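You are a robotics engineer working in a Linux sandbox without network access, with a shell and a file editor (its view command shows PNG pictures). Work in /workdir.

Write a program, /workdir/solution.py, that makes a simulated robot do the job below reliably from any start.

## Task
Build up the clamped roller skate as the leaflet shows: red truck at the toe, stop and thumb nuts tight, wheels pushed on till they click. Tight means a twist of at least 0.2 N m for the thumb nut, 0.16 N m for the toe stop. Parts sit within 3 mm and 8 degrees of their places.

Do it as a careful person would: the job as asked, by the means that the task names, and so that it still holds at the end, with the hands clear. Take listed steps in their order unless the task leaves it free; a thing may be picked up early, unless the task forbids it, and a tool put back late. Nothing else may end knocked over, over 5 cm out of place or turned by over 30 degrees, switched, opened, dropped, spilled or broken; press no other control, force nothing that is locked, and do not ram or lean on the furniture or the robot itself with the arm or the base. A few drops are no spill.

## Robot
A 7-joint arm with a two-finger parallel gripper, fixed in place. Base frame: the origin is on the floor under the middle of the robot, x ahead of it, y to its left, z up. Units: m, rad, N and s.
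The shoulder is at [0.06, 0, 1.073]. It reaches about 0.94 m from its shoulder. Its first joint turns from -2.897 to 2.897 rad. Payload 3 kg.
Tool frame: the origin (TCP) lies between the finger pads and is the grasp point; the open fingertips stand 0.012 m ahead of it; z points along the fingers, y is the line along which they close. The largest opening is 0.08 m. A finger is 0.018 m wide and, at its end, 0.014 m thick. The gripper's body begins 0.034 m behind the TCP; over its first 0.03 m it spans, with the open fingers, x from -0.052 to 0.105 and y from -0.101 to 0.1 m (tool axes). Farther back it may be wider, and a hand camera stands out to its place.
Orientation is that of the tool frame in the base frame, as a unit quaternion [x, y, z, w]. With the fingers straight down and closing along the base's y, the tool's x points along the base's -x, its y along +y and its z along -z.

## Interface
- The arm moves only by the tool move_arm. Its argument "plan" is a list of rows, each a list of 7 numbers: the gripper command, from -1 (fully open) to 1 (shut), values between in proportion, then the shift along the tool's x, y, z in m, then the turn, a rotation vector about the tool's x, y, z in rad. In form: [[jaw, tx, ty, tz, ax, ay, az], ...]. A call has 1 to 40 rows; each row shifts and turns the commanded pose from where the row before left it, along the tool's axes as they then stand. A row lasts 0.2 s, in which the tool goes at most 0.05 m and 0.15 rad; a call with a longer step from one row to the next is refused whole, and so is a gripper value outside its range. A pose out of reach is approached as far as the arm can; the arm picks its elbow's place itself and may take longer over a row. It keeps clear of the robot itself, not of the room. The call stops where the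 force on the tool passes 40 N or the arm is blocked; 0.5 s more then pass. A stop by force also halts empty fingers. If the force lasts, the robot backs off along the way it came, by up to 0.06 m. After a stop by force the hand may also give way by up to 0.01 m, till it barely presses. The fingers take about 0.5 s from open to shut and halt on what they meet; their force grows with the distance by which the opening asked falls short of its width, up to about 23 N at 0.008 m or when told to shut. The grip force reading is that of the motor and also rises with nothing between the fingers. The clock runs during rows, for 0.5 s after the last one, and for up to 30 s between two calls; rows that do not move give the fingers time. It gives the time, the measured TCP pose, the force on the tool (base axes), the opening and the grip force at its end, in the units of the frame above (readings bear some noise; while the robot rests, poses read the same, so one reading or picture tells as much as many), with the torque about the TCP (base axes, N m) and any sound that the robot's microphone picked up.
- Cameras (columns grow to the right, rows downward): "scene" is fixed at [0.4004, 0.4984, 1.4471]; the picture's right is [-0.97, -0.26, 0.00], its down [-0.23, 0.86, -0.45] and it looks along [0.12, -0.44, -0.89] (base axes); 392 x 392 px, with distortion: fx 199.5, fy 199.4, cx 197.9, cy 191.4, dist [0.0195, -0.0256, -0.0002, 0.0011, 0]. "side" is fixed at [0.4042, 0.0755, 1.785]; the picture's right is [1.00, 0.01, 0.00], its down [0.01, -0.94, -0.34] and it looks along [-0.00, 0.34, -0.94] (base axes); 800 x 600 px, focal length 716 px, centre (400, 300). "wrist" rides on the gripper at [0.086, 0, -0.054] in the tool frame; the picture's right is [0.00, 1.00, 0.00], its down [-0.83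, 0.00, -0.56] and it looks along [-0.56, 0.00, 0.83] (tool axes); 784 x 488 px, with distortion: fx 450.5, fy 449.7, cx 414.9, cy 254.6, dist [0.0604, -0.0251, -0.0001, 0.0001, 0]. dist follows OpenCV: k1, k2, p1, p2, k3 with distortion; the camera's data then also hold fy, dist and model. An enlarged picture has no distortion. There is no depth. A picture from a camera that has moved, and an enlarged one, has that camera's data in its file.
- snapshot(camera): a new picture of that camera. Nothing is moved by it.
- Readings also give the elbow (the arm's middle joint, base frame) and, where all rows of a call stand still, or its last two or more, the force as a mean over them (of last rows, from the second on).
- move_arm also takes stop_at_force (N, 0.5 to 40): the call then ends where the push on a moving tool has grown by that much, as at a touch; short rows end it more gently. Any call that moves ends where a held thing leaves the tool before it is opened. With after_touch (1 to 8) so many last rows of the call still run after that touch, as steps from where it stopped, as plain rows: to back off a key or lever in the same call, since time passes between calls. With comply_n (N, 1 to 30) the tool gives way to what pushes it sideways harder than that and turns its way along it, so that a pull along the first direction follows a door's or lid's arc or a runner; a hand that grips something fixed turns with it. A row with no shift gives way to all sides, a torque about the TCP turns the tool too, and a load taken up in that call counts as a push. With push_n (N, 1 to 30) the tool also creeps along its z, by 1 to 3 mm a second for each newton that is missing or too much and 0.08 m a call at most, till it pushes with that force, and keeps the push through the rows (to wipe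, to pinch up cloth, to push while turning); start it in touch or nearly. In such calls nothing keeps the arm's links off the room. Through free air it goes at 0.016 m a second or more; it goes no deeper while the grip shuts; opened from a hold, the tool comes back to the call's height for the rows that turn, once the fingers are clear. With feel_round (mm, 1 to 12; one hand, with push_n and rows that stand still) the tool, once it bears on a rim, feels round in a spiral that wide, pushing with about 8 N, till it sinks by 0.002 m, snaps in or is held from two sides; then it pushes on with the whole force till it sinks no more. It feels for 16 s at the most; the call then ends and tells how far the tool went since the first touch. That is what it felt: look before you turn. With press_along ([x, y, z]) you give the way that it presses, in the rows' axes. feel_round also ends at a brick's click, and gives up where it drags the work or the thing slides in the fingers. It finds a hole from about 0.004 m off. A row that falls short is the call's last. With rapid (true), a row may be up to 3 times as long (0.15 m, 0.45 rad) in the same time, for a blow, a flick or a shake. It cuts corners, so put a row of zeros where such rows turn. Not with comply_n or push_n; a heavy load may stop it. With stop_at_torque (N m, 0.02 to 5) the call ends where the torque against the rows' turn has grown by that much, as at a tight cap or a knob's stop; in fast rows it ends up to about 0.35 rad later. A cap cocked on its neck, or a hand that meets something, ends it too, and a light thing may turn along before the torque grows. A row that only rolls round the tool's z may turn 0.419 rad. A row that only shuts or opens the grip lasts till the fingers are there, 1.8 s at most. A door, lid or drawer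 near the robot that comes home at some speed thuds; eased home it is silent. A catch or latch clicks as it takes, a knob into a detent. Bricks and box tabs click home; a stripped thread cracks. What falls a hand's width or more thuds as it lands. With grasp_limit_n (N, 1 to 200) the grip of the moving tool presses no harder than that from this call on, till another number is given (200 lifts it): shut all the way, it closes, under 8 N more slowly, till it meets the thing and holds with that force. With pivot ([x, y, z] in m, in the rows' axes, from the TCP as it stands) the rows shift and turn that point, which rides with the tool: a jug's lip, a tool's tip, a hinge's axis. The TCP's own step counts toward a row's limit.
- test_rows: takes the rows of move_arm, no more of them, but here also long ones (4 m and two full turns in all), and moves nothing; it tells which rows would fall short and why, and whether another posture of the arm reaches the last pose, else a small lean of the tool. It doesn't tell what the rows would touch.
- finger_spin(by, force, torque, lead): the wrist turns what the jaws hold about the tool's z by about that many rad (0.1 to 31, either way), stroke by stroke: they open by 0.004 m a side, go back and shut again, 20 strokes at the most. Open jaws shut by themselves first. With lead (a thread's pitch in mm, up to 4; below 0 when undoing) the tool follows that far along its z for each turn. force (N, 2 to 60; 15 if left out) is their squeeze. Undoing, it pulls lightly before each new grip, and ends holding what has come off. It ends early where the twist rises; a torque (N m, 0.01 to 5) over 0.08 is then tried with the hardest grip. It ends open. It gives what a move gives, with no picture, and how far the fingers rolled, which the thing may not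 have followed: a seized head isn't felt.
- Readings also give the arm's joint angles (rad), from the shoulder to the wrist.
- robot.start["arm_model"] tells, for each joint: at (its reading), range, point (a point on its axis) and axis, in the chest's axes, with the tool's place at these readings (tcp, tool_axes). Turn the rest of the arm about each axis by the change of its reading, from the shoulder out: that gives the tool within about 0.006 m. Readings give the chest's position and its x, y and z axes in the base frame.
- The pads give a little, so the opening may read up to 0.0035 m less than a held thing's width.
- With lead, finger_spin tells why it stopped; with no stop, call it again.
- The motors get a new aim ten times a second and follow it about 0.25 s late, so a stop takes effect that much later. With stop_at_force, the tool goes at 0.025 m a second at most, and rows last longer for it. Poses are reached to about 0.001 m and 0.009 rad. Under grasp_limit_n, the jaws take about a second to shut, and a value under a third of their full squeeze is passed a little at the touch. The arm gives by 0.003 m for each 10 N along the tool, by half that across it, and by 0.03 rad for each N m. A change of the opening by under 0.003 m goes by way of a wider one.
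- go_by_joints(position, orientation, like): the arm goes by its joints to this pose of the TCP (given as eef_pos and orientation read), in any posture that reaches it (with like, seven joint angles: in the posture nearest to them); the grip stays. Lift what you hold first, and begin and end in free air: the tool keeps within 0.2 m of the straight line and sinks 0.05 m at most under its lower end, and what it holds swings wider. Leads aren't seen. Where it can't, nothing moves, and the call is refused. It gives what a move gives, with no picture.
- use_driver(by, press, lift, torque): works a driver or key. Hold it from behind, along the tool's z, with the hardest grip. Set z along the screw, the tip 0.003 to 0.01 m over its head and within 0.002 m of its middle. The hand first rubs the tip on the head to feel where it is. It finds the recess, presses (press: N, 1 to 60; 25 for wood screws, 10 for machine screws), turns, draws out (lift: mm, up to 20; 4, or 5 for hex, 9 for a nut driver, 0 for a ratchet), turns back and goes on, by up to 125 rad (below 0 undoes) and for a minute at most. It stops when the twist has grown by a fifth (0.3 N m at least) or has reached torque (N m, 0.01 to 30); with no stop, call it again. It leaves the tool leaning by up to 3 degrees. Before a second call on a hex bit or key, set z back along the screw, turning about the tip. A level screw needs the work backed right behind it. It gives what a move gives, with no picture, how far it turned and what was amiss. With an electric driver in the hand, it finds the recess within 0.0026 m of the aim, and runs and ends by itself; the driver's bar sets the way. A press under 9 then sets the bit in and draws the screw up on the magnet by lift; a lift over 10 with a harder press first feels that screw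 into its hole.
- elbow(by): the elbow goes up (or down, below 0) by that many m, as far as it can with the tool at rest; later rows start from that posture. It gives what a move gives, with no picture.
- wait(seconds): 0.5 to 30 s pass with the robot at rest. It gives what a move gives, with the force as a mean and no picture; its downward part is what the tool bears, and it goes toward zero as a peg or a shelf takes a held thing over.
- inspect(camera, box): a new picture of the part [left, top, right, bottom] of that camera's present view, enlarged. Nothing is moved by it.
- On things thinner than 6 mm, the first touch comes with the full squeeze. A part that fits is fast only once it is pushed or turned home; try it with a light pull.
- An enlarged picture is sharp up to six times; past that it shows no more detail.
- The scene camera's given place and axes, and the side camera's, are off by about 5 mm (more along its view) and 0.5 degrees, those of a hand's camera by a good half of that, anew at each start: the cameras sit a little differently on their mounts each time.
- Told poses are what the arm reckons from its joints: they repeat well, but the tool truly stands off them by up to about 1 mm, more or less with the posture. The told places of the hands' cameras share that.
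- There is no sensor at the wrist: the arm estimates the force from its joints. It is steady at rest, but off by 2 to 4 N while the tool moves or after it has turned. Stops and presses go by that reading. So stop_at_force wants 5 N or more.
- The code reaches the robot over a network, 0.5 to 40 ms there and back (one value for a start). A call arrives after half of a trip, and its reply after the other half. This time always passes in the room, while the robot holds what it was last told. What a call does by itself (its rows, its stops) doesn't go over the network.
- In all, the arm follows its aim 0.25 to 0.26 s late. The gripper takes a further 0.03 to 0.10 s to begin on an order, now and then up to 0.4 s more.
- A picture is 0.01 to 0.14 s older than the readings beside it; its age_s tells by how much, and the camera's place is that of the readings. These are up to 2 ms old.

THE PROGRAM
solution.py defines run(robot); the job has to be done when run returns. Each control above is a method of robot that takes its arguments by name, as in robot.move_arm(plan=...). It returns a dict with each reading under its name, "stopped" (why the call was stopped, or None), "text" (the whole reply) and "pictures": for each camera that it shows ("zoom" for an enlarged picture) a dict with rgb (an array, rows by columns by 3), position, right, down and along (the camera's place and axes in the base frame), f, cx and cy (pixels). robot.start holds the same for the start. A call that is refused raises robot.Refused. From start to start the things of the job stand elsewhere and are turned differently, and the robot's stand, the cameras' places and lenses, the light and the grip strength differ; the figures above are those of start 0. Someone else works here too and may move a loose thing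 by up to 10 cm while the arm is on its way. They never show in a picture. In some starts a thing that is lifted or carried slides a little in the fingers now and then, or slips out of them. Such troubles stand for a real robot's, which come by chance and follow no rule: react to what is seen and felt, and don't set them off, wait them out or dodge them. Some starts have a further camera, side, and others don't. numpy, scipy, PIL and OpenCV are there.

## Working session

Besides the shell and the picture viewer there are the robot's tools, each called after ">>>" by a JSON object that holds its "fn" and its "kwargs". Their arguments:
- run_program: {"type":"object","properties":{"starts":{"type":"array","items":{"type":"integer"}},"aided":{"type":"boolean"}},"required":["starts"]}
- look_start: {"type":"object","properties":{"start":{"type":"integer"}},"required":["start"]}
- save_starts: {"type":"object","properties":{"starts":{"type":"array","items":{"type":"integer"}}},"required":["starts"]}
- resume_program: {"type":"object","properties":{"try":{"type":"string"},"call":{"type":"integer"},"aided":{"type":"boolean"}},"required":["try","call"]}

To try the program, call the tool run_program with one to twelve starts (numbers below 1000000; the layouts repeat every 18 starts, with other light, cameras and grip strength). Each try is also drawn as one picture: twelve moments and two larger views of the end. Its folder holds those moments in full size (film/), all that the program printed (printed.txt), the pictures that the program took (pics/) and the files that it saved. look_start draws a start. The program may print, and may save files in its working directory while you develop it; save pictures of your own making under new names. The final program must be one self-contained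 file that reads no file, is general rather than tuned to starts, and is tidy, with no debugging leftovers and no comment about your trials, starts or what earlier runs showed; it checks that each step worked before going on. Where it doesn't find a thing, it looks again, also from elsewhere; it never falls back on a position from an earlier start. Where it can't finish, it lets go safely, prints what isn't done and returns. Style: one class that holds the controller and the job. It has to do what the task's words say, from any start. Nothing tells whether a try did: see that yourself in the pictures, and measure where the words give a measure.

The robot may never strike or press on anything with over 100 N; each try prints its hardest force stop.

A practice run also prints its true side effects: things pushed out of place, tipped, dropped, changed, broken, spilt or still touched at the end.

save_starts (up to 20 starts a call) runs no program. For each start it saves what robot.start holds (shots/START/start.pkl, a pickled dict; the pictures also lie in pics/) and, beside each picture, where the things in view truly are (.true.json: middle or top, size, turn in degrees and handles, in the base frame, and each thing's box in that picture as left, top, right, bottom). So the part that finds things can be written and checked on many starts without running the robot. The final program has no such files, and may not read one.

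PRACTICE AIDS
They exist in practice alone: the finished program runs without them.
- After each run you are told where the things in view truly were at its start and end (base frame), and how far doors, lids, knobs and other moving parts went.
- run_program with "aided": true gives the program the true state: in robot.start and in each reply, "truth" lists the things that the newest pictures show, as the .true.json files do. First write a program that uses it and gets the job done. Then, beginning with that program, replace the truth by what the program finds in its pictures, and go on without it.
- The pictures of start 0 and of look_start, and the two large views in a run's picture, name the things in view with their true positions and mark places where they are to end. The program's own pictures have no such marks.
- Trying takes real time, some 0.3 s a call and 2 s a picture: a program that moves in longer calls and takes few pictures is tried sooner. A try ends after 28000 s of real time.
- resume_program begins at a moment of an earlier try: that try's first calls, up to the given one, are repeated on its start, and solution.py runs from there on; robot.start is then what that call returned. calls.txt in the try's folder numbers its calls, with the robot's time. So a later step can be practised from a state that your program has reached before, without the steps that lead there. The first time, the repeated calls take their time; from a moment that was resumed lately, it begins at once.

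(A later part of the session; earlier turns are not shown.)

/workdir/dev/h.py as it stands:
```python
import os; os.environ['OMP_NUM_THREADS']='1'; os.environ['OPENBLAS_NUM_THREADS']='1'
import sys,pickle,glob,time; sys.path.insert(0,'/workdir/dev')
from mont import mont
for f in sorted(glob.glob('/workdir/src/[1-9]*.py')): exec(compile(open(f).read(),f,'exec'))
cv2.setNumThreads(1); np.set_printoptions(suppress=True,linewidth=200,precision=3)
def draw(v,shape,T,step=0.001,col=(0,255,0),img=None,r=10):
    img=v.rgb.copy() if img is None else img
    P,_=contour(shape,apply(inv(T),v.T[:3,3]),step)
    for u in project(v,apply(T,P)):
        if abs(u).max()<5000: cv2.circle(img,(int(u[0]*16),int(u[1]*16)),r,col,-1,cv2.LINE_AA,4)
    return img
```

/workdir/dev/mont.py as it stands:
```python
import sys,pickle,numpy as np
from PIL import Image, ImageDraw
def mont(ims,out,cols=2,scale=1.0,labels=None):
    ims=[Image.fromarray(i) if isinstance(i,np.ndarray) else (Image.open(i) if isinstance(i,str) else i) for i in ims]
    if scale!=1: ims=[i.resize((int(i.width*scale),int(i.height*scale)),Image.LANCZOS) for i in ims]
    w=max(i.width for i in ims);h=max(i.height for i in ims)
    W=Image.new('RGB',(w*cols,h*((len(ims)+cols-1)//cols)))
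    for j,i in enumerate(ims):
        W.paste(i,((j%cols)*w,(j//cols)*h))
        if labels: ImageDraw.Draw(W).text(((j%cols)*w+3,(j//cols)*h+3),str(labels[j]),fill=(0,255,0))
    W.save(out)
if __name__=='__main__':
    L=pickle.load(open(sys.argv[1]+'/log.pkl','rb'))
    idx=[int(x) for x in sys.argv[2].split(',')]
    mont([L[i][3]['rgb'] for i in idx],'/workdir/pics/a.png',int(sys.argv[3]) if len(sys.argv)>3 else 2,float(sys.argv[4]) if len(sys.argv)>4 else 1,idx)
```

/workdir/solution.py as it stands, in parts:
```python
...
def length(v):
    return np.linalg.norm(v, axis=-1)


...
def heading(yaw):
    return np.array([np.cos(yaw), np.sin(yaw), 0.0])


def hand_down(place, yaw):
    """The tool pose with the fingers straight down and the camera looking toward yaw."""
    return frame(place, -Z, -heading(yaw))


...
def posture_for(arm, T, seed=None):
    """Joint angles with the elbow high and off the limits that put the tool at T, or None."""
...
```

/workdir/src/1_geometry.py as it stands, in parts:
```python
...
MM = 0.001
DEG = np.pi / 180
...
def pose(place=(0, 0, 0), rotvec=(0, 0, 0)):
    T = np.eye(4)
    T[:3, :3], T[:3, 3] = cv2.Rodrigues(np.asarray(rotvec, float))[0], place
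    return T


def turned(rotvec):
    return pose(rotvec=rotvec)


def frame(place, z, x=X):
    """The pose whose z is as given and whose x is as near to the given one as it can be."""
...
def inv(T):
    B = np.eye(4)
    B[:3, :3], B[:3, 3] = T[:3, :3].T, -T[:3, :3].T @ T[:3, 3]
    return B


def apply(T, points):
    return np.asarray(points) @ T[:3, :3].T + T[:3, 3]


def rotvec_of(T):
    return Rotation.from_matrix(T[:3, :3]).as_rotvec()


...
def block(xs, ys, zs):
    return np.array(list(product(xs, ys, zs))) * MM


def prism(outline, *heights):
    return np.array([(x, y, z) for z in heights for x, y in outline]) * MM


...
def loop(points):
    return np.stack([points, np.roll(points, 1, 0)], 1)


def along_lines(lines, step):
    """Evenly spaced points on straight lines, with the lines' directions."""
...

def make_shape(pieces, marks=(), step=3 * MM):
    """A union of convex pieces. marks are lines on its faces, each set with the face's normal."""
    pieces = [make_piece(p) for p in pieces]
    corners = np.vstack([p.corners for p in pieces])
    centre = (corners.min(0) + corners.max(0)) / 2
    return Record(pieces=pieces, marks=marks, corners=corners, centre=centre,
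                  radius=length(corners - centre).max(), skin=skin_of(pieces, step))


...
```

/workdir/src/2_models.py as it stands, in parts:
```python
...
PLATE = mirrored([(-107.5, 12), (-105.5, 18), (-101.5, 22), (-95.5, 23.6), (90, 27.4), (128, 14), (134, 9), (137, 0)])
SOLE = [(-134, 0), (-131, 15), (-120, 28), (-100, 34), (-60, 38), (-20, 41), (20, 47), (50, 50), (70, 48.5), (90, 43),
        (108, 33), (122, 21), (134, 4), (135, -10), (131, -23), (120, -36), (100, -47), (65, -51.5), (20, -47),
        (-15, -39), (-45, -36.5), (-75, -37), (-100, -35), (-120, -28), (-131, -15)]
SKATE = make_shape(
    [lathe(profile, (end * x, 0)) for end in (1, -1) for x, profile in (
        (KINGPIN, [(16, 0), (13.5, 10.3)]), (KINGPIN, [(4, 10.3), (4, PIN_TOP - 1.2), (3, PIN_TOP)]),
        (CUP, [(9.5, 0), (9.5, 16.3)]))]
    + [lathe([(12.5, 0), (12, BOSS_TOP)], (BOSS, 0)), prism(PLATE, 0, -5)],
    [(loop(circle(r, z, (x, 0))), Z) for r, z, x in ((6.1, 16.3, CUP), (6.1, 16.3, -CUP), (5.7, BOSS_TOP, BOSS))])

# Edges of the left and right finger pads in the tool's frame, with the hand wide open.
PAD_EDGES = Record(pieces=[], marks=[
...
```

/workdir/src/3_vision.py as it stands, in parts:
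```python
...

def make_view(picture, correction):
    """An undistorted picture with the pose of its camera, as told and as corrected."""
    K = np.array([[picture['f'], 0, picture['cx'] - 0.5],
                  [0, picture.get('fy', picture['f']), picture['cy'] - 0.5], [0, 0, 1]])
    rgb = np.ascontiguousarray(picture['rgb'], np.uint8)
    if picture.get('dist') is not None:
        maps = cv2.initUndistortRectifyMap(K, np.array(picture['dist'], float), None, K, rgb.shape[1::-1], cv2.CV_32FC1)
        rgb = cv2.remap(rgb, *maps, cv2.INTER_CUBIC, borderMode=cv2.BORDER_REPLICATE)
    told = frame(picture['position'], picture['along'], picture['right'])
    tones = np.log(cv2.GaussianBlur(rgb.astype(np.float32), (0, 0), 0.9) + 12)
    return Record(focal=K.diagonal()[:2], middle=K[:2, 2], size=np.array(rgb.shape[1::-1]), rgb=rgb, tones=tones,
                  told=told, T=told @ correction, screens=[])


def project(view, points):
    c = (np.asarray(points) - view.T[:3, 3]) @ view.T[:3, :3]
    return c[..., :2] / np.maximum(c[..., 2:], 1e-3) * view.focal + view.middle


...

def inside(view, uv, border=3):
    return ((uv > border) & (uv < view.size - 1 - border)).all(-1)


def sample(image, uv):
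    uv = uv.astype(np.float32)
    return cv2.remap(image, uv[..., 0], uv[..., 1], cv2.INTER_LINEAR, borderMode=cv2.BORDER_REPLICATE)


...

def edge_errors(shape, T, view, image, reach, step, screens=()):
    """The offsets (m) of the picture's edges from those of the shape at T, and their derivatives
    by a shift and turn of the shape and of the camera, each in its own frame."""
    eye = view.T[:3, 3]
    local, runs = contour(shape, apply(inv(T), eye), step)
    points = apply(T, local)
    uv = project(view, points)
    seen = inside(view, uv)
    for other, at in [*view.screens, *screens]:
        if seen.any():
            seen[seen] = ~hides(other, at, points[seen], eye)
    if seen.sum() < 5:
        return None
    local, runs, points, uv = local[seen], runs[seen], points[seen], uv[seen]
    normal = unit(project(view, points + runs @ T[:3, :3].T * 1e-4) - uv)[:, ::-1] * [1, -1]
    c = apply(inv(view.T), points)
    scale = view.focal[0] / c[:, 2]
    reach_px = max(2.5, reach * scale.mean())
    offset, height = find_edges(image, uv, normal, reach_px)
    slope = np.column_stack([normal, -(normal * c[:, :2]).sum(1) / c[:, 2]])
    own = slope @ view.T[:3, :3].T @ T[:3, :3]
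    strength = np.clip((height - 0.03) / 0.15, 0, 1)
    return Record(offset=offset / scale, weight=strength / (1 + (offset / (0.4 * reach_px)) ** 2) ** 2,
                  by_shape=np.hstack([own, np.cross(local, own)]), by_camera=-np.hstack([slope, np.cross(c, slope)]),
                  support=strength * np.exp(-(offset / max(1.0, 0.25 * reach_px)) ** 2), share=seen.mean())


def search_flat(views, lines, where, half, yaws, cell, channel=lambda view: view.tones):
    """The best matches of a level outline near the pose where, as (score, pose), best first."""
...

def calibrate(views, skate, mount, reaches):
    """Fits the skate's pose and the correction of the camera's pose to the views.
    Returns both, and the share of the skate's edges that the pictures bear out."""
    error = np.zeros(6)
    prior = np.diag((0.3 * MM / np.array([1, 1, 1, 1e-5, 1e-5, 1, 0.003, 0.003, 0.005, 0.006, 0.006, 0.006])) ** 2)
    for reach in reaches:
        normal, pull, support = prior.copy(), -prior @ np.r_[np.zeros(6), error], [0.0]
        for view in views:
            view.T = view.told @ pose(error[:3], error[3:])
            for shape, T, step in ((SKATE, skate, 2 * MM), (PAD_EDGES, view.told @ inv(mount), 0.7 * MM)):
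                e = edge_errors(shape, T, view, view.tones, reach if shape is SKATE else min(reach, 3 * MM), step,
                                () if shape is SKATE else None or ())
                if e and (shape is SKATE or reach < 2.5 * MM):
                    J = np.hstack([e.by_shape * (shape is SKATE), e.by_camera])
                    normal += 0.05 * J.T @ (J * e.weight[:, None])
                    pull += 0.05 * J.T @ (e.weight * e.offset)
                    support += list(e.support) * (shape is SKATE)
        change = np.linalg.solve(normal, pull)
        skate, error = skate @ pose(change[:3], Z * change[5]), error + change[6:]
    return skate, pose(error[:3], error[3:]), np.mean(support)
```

View /workdir/pics/a.png

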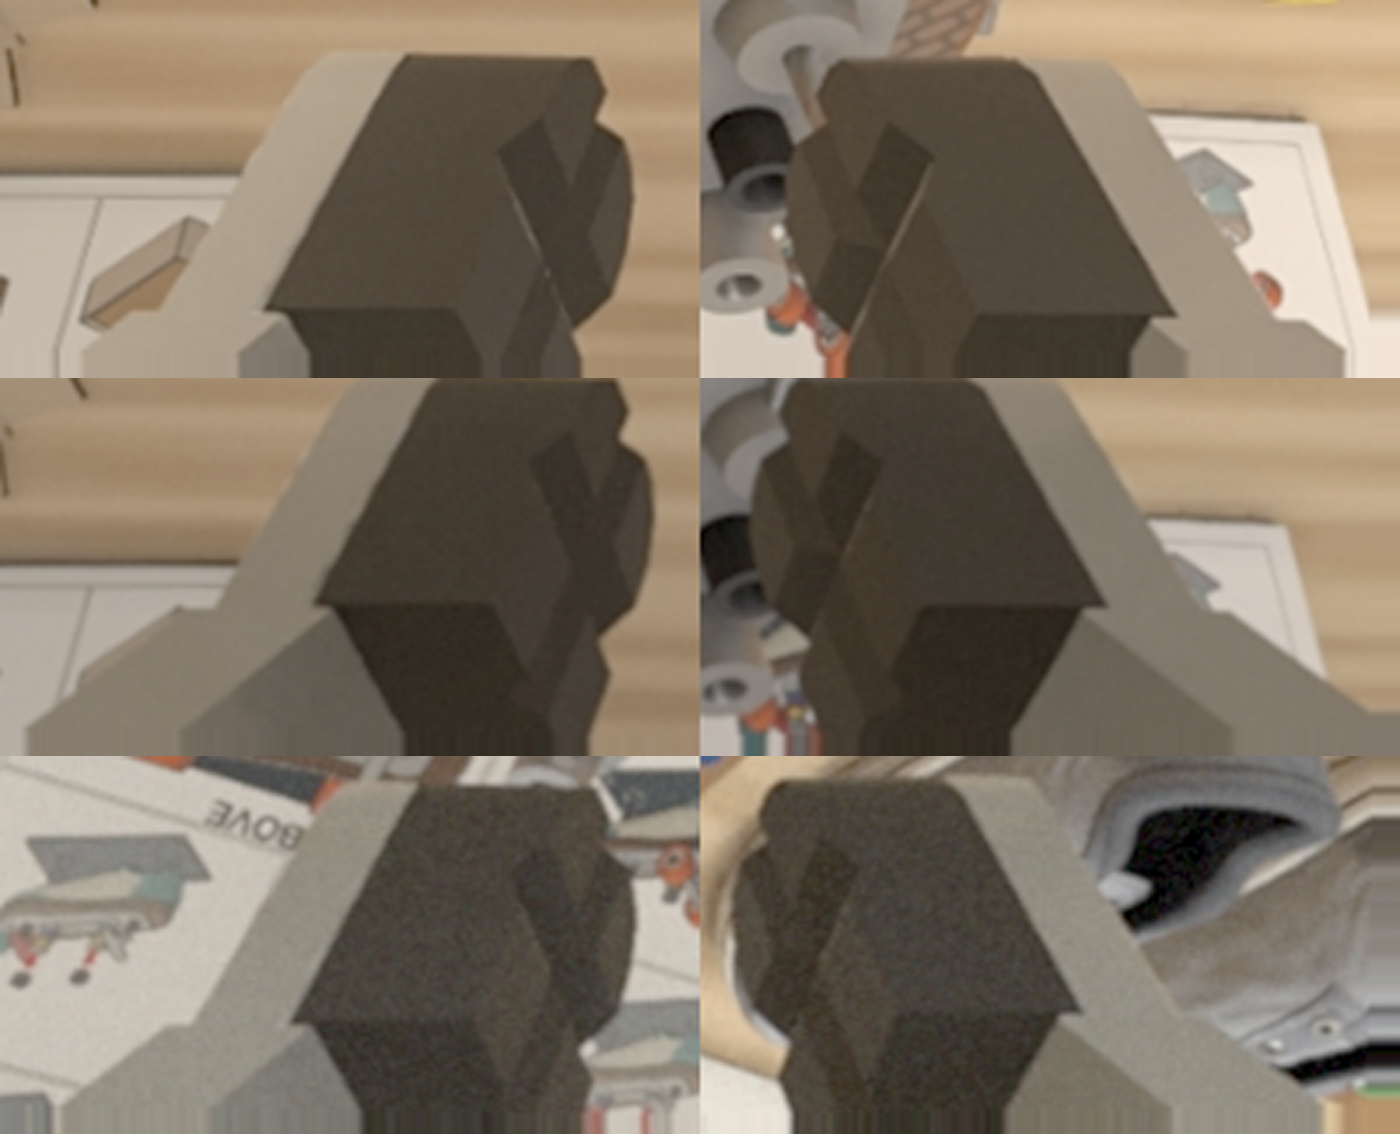

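```bash
cd /workdir; python3 - <<'EOF'
import re
s=open('src/2_models.py').read()
i=s.index('# Edges of the left')
s=s[:i]+'''# One finger in the tool's frame, with its pad's face at y = 0.
FINGER = make_shape([block((-8.7, 8.7), (-0.5, 14), (-6, 12)),
                     np.vstack([block((-8.7, 8.7), (1, 14), [-6]), block((-10.5, 10.5), (1, 26), (-20, -36))])])
# Where the dark pads end on the side toward the camera, with the hand wide open.
PAD_LINES = np.array([line for side in (1, -1) for line in (
    [(8.5, side * 49.3, -4), (8.5, side * 49.3, 7)], [(8.5, side * 41, 9.58), (8.5, side * 48, 9.78)])]) * MM
PAD_EDGES = Record(pieces=[], marks=[(PAD_LINES, X)])


def fingers(tool, gap):
    return [(FINGER, tool @ turned(Z * half_turn) @ pose(Y * gap / 2)) for half_turn in (0, np.pi)]

'''
open('src/2_models.py','w').write(s)
s=open('src/3_vision.py').read()
s=s.replace("def make_view(picture, correction):","def make_view(picture, correction, tool, gap):")
s=s.replace('''    rgb = np.ascontiguousarray(picture['rgb'], np.uint8)
    if picture.get('dist') is not None:
''','''    rgb, border = np.ascontiguousarray(picture['rgb'], np.uint8), 3
    if picture.get('dist') is not None:
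        border = 12
''')
s=s.replace('''told=told, T=told @ correction, screens=[])''','''border=border, told=told, T=told @ correction, tool=tool, screens=fingers(tool, gap))''')
s=s.replace('''def inside(view, uv, border=3):
    return ((uv > border) & (uv < view.size - 1 - border)).all(-1)''','''def inside(view, uv):
    return ((uv > view.border) & (uv < view.size - 1 - view.border)).all(-1)''')
s=s.replace("def edge_errors(shape, T, view, image, reach, step, screens=()):","def edge_errors(shape, T, view, image, reach, step, screens):").replace("in [*view.screens, *screens]:","in screens:")
i=s.index('def calibrate')
s=s[:i]+'''def fit_step(shape, fit, views, images, reach, screens):
    """Moves a fit toward the pictures' edges, within its sway, and scores where it stood."""
    normal, pull, support = np.eye(6), -fit.moved, []
    for view, image in zip(views, images):
        e = edge_errors(shape, fit.T, view, image, reach, shape.radius / 12, view.screens + screens)
        if e:
            J = e.by_shape @ fit.sway
            weight = e.weight / (5 * (0.1 * MM + reach / 4) ** 2)
            normal, pull = normal + J.T @ (J * weight[:, None]), pull + J.T @ (weight * e.offset)
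            support.append(e.support)
    change = np.linalg.solve(normal, pull)
    step = fit.sway @ change
    fit.T, fit.moved = fit.T @ pose(step[:3], step[3:]), fit.moved + change
    fit.score = np.concatenate([np.zeros(10), *support]).mean()


def guess(T, shifts, turns, axes=np.eye(4)):
    """A pose to start a fit from, with how far it may be off along and round the given axes."""
    own, sway = T[:3, :3].T @ axes[:3, :3], np.zeros((6, 6))
    sway[:3, :3], sway[3:, 3:] = own * np.multiply(shifts, MM), own * np.multiply(turns, DEG)
    return Record(T=T, sway=sway, moved=np.zeros(6), score=0.0)


def best_fit(shape, fits, views, reaches, images=None, screens=()):
    """Fits every guess with ever shorter reaches (mm), dropping the worse half after each."""
    images = images or [view.tones for view in views]
    for n, reach in enumerate(reaches):
        for fit in fits:
            fit_step(shape, fit, views, images, reach * MM, list(screens))
        fits = sorted(fits, key=lambda fit: -fit.score)[:max(3, len(fits) // 2) if n else None]
    return fits[0]


def shift_by_pads(view):
    """The shift of the camera that best puts dark inside the pads' edges and light outside."""
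    points, runs = along_lines(PAD_LINES, 1.5 * MM)
    outward = np.cross(runs, X) * -np.sign(points[:, 1:2] * (runs[:, 1:2] ** 2 - runs[:, 2:] ** 2) * -1)
    outward = np.where(abs(runs[:, 2:]) > 0.5, np.sign(points[:, 1:2]) * Y, Z) * 0.4 * MM
    shifts = block(np.arange(-9, 9, 0.6), np.arange(-9, 9, 0.6), np.arange(-14, 14.5))
    light, score = view.tones.mean(-1), 0
    for side in (1, -1):
        c = apply(inv(view.told) @ view.tool, points + side * outward) - shifts[:, None]
        score = score + side * sample(light, c[..., :2] / c[..., 2:] * view.focal + view.middle)
    return shifts[np.argmax(np.sqrt(score.clip(0)).sum(1))]


def calibrate(views, skate, correction):
    """Fits the skate's pose and the correction of the camera's pose to the views, and returns both."""
    error = np.r_[correction[:3, 3], rotvec_of(correction)]
    prior = np.diag((0.3 * MM / np.array([1, 1, 1, 1e-5, 1e-5, 1, 0.005, 0.005, 0.005, 0.006, 0.006, 0.006])) ** 2)
    for reach in np.array([3, 3, 2, 2, 1.5, 1, 1, 0.7, 0.7]) * MM:
        normal, pull = prior.copy(), -prior @ np.r_[np.zeros(6), error]
        for view in views:
            view.T = view.told @ pose(error[:3], error[3:])
            for e, moves in ((edge_errors(SKATE, skate, view, view.tones, reach, 2 * MM, view.screens), 1),
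                             (edge_errors(PAD_EDGES, view.tool, view, view.tones, 1 * MM, 0.7 * MM, []), 0)):
                if e:
                    J = np.hstack([e.by_shape * moves, e.by_camera])
                    normal += 0.05 * J.T @ (J * e.weight[:, None])
                    pull += 0.05 * J.T @ (e.weight * e.offset)
        change = np.linalg.solve(normal, pull)
        skate, error = skate @ pose(change[:3], Z * change[5]), error + change[6:]
    return skate, pose(error[:3], error[3:])

'''
s=s.replace("    outward = np.cross(runs, X) * -np.sign(points[:, 1:2] * (runs[:, 1:2] ** 2 - runs[:, 2:] ** 2) * -1)\n","")
s=s.replace("shape.radius / 12","shape.grain")
open('src/3_vision.py','w').write(s)
s=open('src/1_geometry.py').read()
s=s.replace("def make_shape(pieces, marks=(), step=3 * MM):","def make_shape(pieces, marks=(), grain=2 * MM, step=3 * MM):")
s=s.replace('''    """A union of convex pieces. marks are lines on its faces, each set with the face's normal."""''','''    """A union of convex pieces. marks are lines on its faces, each set with the face's normal.
    grain spaces the points on its edges, step those on its skin."""''')
s=s.replace("marks=marks, corners=corners, centre=centre,\n","marks=marks, corners=corners, centre=centre, grain=grain,\n")
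open('src/1_geometry.py','w').write(s)
EOF
cat > dev/t3.py <<'EOF'
from h import *
OUT=np.vstack([loop(prism(PLATE,0)),loop(prism(SOLE,0))])
for s in (0,1,2):
    L=pickle.load(open(f'runs/009_start{s}/log.pkl','rb'))
    V=[make_view(l[3],np.eye(4),l[1],.08) for l in L]
    t=time.time()
    sh=np.array([shift_by_pads(v) for v in V]); print((sh*1000).round(1).tolist(),time.time()-t)
    c=pose(np.median(sh,0))
    for v in V: v.T=v.told@c
    S0=pickle.load(open(f'runs/009_start{s}/cal.pkl','rb'))[0]
    W=V[-7:]
    t=time.time()
    hits=search_flat([W[0],W[2],W[5]],OUT,frame([*S0[:2,3],.868],Z,S0[:3,0]),.02,np.arange(-6,6.1,1)*DEG,1.5*MM)
    print(hits[0][0],time.time()-t)
    f=best_fit(SKATE,[guess(hits[0][1]@pose(Z*z*MM),5,(.01,.01,2)) for z in (-4,1,6)],W,[4,3,2]); print(f.score,f.T[:3,3],time.time()-t)
    S,c=calibrate(W,f.T,c)
    print('skate',S[:3,3].round(4).tolist(),np.degrees(np.arctan2(S[1,0],S[0,0])).round(2),(c[:3,3]*1000).round(2),(rotvec_of(c)*1000).round(1),best_fit(SKATE,[guess(S,.01,.01)],W,[1]).score,time.time()-t)
EOF
python3 dev/t3.py
```

```text
[[-1.8, -0.0, 8.0], [-1.2, -0.6, 7.0], [-1.8, -0.0, 7.0], [-1.2, 0.6, 7.0], [-1.2, 0.6, 8.0], [-1.2, -0.0, 7.0], [-2.4, -0.0, 7.0], [-2.4, -0.0, 7.0]] 0.8825991153717041
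0.34671303629875183 0.1098175048828125
0.41987622527794954 [0.489 0.379 0.87 ] 0.43846774101257324
skate [0.4896, 0.3785, 0.8681] 44.86 [-1.15  1.03  7.92] [ 7.8 -3.7  1.4] 0.5752965819253101 0.8577854633331299
[[-1.2, 2.4, 3.0], [-1.2, 2.4, 3.0], [-0.6, 2.4, 3.0], [-1.2, 3.0, 3.0], [-1.2, 3.0, 3.0], [-0.6, 1.8, 3.0], [-1.2, 1.8, 3.0], [-1.2, 1.8, 2.0]] 0.6879591941833496
0.3493558466434479 0.09438323974609375
0.4277691448265879 [0.613 0.022 0.869] 0.4016556739807129
skate [0.6125, 0.0208, 0.8686] 0.01 [-0.39  2.72  2.31] [ 3.1 -4.8  2.4] 0.5216042402509686 0.8033251762390137
[[-0.6, 0.6, 3.0], [-0.6, 0.6, 3.0], [-0.6, 0.6, 3.0], [-0.6, 0.6, 3.0], [-0.6, 0.6, 3.0], [-0.6, -0.0, 3.0], [-0.6, -0.0, 3.0], [-0.6, 0.6, 3.0], [-0.6, 1.2, 3.0], [-0.6, 1.2, 3.0]] 0.8657481670379639
0.336307168006897 0.09552192687988281
0.36254175823898566 [0.312 0.555 0.869] 0.42251014709472656
skate [0.3109, 0.5551, 0.8678] 44.92 [-0.6   1.04  2.75] [4.9 4.3 4.7] 0.5017404468066696 0.8352179527282715
```

```bash
cd /workdir; python3 - <<'EOF'
s=open('src/3_vision.py').read()
s=s.replace("tones = np.log(cv2.GaussianBlur(rgb.astype(np.float32), (0, 0), 0.9) + 12)","tones = cv2.GaussianBlur(0.2 * np.sqrt(rgb.astype(np.float32) + 4), (0, 0), 0.9)")
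open('src/3_vision.py','w').write(s)
EOF
python3 dev/t3.py | grep skate
cat > dev/gather.py <<'EOF'
import pickle
OUT=np.vstack([loop(prism(PLATE,0)),loop(prism(SOLE,0))])
class Job:
    def __init__(self, robot):
        self.robot=robot; m=robot.start['arm_model']; st=robot.start
        self.arm=Record(chest=frame(st['chest position'],st['chest axes'][2],st['chest axes'][0]),axes=np.array(m['axis']),points=np.array(m['point']),at=np.array(m['at']),limits=np.array(m['range']),tool=frame(m['tcp'],m['tool_axes'][2],m['tool_axes'][0]))
        self.note(st); self.aim=self.tool; self.log=[]; self.correction=np.eye(4); self.things=[]
    def note(self,r):
        self.last=r; self.tool=pose(r['eef_pos'],Rotation.from_quat(r['orientation']).as_rotvec())
    def hop(self,T):
        q=posture_for(self.arm,T)
        if q is None: return False
        try: self.note(self.robot.go_by_joints(position=T[:3,3].tolist(),orientation=Rotation.from_matrix(T[:3,:3]).as_quat().tolist(),like=q.tolist()))
        except self.robot.Refused as e: print('refused',e); return False
        return True
    def look(self,tag,points=None):
        if points is None: r=self.robot.snapshot(camera='wrist')
        else:
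            self.plain.T=self.tool@self.mount@self.correction; uv=project(self.plain,points); lo=np.maximum(uv.min(0)-6,0); hi=np.minimum(uv.max(0)+6,self.plain.size)
            if (hi-lo).min()<20: return
            r=self.robot.inspect(camera='wrist',box=[int(x) for x in (*lo,*hi)])
        p=r['pictures']['wrist' if points is None else 'zoom']; v=make_view(p,self.correction,self.tool,.08)
        if points is None: self.plain=make_view(p,self.correction,self.tool,.08); self.mount=inv(self.tool)@v.told
        p=dict(p); p['rgb']=cv2.imencode('.jpg',p['rgb'],[cv2.IMWRITE_JPEG_QUALITY,96,cv2.IMWRITE_JPEG_SAMPLING_FACTOR,cv2.IMWRITE_JPEG_SAMPLING_FACTOR_444])[1]
        self.log.append((tag,self.tool,.08,p,r.get('truth')))
        tr=r.get('truth') or []
        for t in (tr['things'] if isinstance(tr,dict) else tr):
            if 'centre' in t and not any(length(np.subtract(t['centre'],u['centre']))<.005 for u in self.things): self.things.append(t)
        return v
    def run(self):
        for yaw in (0.45,-0.4,1.3):
            self.hop(hand_down(heading(yaw)*.42+Z*1.15,yaw)); v=self.look('sweep')
            self.correction=pose(shift_by_pads(v)); v.T=v.told@self.correction
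            hits=search_flat([v],OUT,pose(heading(yaw)*.62+Z*.868),.33,np.arange(0,360,3)*DEG,3*MM)
            f=best_fit(SKATE,[guess(h[1]@pose(Z*z*MM),5,(.01,.01,3)) for h in hits[:2] for z in (-4,1,6)],[v],[6,4,3,2])
            print([round(float(h[0]),2) for h in hits[:3]],round(f.score,2))
            if f.score>.4: break
        S=f.T; yaw=np.arctan2(S[1,0],S[0,0]); V=[]; C=[]
        for x,y,z,a in ((-.15,0,.2,0),(-.16,-.15,.18,0),(0.0,-.13,.15,90),(0.04,.09,.2,90),(-.16,.15,.18,0),(0.0,.13,.15,-90),(0.04,-.09,.2,-90)):
            for k in (1,.8,.6,.4):
                if self.hop(hand_down(apply(S,[x,y,z]),yaw+a*DEG*k)): break
            V.append(self.look('survey'))
            if y==0 or x==0: C.append(self.look('skate',apply(S,SKATE.corners)))
            if y==0:
                for k in (0,2): C.append(self.look('pad',apply(self.tool,PAD_LINES[k:k+2].reshape(-1,3)[:,None]+block((-2,2),(-3,3),(-3,3))).reshape(-1,3)))
        f=best_fit(SKATE,[guess(S@pose(Z*z*MM),5,(.01,.01,3)) for z in (-4,0,4)],V,[6,4,3,2])
        S,c=calibrate(C,f.T,self.correction); self.correction=c
        print('skate',S[:3,3].round(4),np.degrees(np.arctan2(S[1,0],S[0,0])).round(2),(c[:3,3]*1000).round(2),(rotvec_of(c)*1000).round(1),round(best_fit(SKATE,[guess(S,.01,.01)],C,[1]).score,2))
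        count={}
        for t in list(self.things):
            n=t['name']; count[n]=count.get(n,0)+1; p=np.array(t['centre'])
            if not any(k in n for k in ('cushion','truck','nut','stop','wheel')) or (('washer' in n or 'wheel' in n) and count[n]>1): continue
            side=np.sign(apply(inv(S),p)[1]); r=max(t['size'])*.8+.012
            for a in (10,-75):
                for k,d in ((1,.055),(.7,.055),(.7,.11),(.5,.16),(.3,.2)):
                    w=yaw+side*a*DEG*k
                    if self.hop(hand_down([*(p-heading(w)*d)[:2],1.03],w)): break
                self.look((n,p),p+np.vstack([np.eye(3),-np.eye(3)])*r)
        pickle.dump(self.log,open('log.pkl','wb')); pickle.dump((S,c,self.mount,self.things),open('cal.pkl','wb'))
def run(robot): Job(robot).run()
EOF
cat src/[1-4]*.py dev/gather.py > solution.py; df -h /workdir | tail -1; du -sh runs
```

```text
skate [0.4896, 0.3785, 0.8682] 44.88 [-1.18  1.02  7.81] [ 7.6 -3.8  1.1] 0.6407766933488112 1.0962779521942139
skate [0.6126, 0.0209, 0.8691] 0.0 [-1.01  2.42  1.88] [ 1.1 -2.8  1.9] 0.5833658996051806 1.0075547695159912
skate [0.3109, 0.5552, 0.8678] 44.89 [-0.23  1.07  2.78] [4.5 3.5 5. ] 0.5537472535934603 0.9745078086853027
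/dev/vda        252G  1.8G   80G   3% /
229M	runs
```

>>> {"fn": "run_program", "kwargs": {"starts": [0], "aided": true}}

```text
start 0: the program ran to its end; ended at 80 s after 61 calls; force stops 0; side effects: none; picture: runs/010_start0/film.png
truly, at the start (base frame, m): cushion washer middle [0.4, 0.502, 0.76], turned -45.0 degrees; blue barrel cushion middle [0.369, 0.269, 0.746], turned 153.0 degrees; silver skate truck middle [0.485, 0.531, 0.757], turned 54.0 degrees; yellow cone cushion middle [0.439, 0.668, 0.752], turned -169.0 degrees; cushion washer middle [0.361, 0.541, 0.76], turned -45.0 degrees; cushion washer middle [0.638, 0.304, 0.76], turned -60.0 degrees; blue barrel cushion middle [0.698, 0.381, 0.752], turned -86.0 degrees; red skate truck middle [0.731, 0.295, 0.771], turned -60.0 degrees; yellow cone cushion middle [0.394, 0.217, 0.746], turned -32.0 degrees; cushion washer middle [0.666, 0.257, 0.76], turned -60.0 degrees; thumb nut middle [0.182, 0.555, 0.748], turned -36.0 degrees; skate wheel middle [0.23, 0.466, 0.776], turned 45.0 degrees; skate wheel middle [0.286, 0.409, 0.776], turned 45.0 degrees; thumb nut middle [0.621, 0.114, 0.753], turned 31.0 degrees; skate wheel middle [0.519, 0.218, 0.776], turned 30.0 degrees; skate wheel middle [0.56, 0.149, 0.776], turned 30.0 degrees
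truly, at the end (base frame, m): cushion washer middle [0.4, 0.502, 0.76], turned -45.0 degrees; blue barrel cushion middle [0.369, 0.269, 0.746], turned 153.0 degrees; silver skate truck middle [0.485, 0.531, 0.757], turned 54.0 degrees; yellow cone cushion middle [0.439, 0.668, 0.752], turned -169.0 degrees; cushion washer middle [0.361, 0.541, 0.76], turned -45.0 degrees; cushion washer middle [0.638, 0.304, 0.76], turned -60.0 degrees; blue barrel cushion middle [0.698, 0.381, 0.752], turned -86.0 degrees; red skate truck middle [0.731, 0.295, 0.771], turned -60.0 degrees; yellow cone cushion middle [0.394, 0.217, 0.746], turned -32.0 degrees; cushion washer middle [0.666, 0.257, 0.76], turned -60.0 degrees; thumb nut middle [0.182, 0.555, 0.748], turned -36.0 degrees; skate wheel middle [0.23, 0.466, 0.776], turned 45.0 degrees; skate wheel middle [0.286, 0.409, 0.776], turned 45.0 degrees; thumb nut middle [0.621, 0.114, 0.753], turned 31.0 degrees; skate wheel middle [0.519, 0.218, 0.776], turned 30.0 degrees; skate wheel middle [0.56, 0.149, 0.776], turned 30.0 degrees
[0.54, 0.38, 0.33] 0.76
skate [0.4895 0.3785 0.8681] 44.96 [-1.4   1.09  8.07] [ 7.9 -3.4 -0.5] 0.58
```

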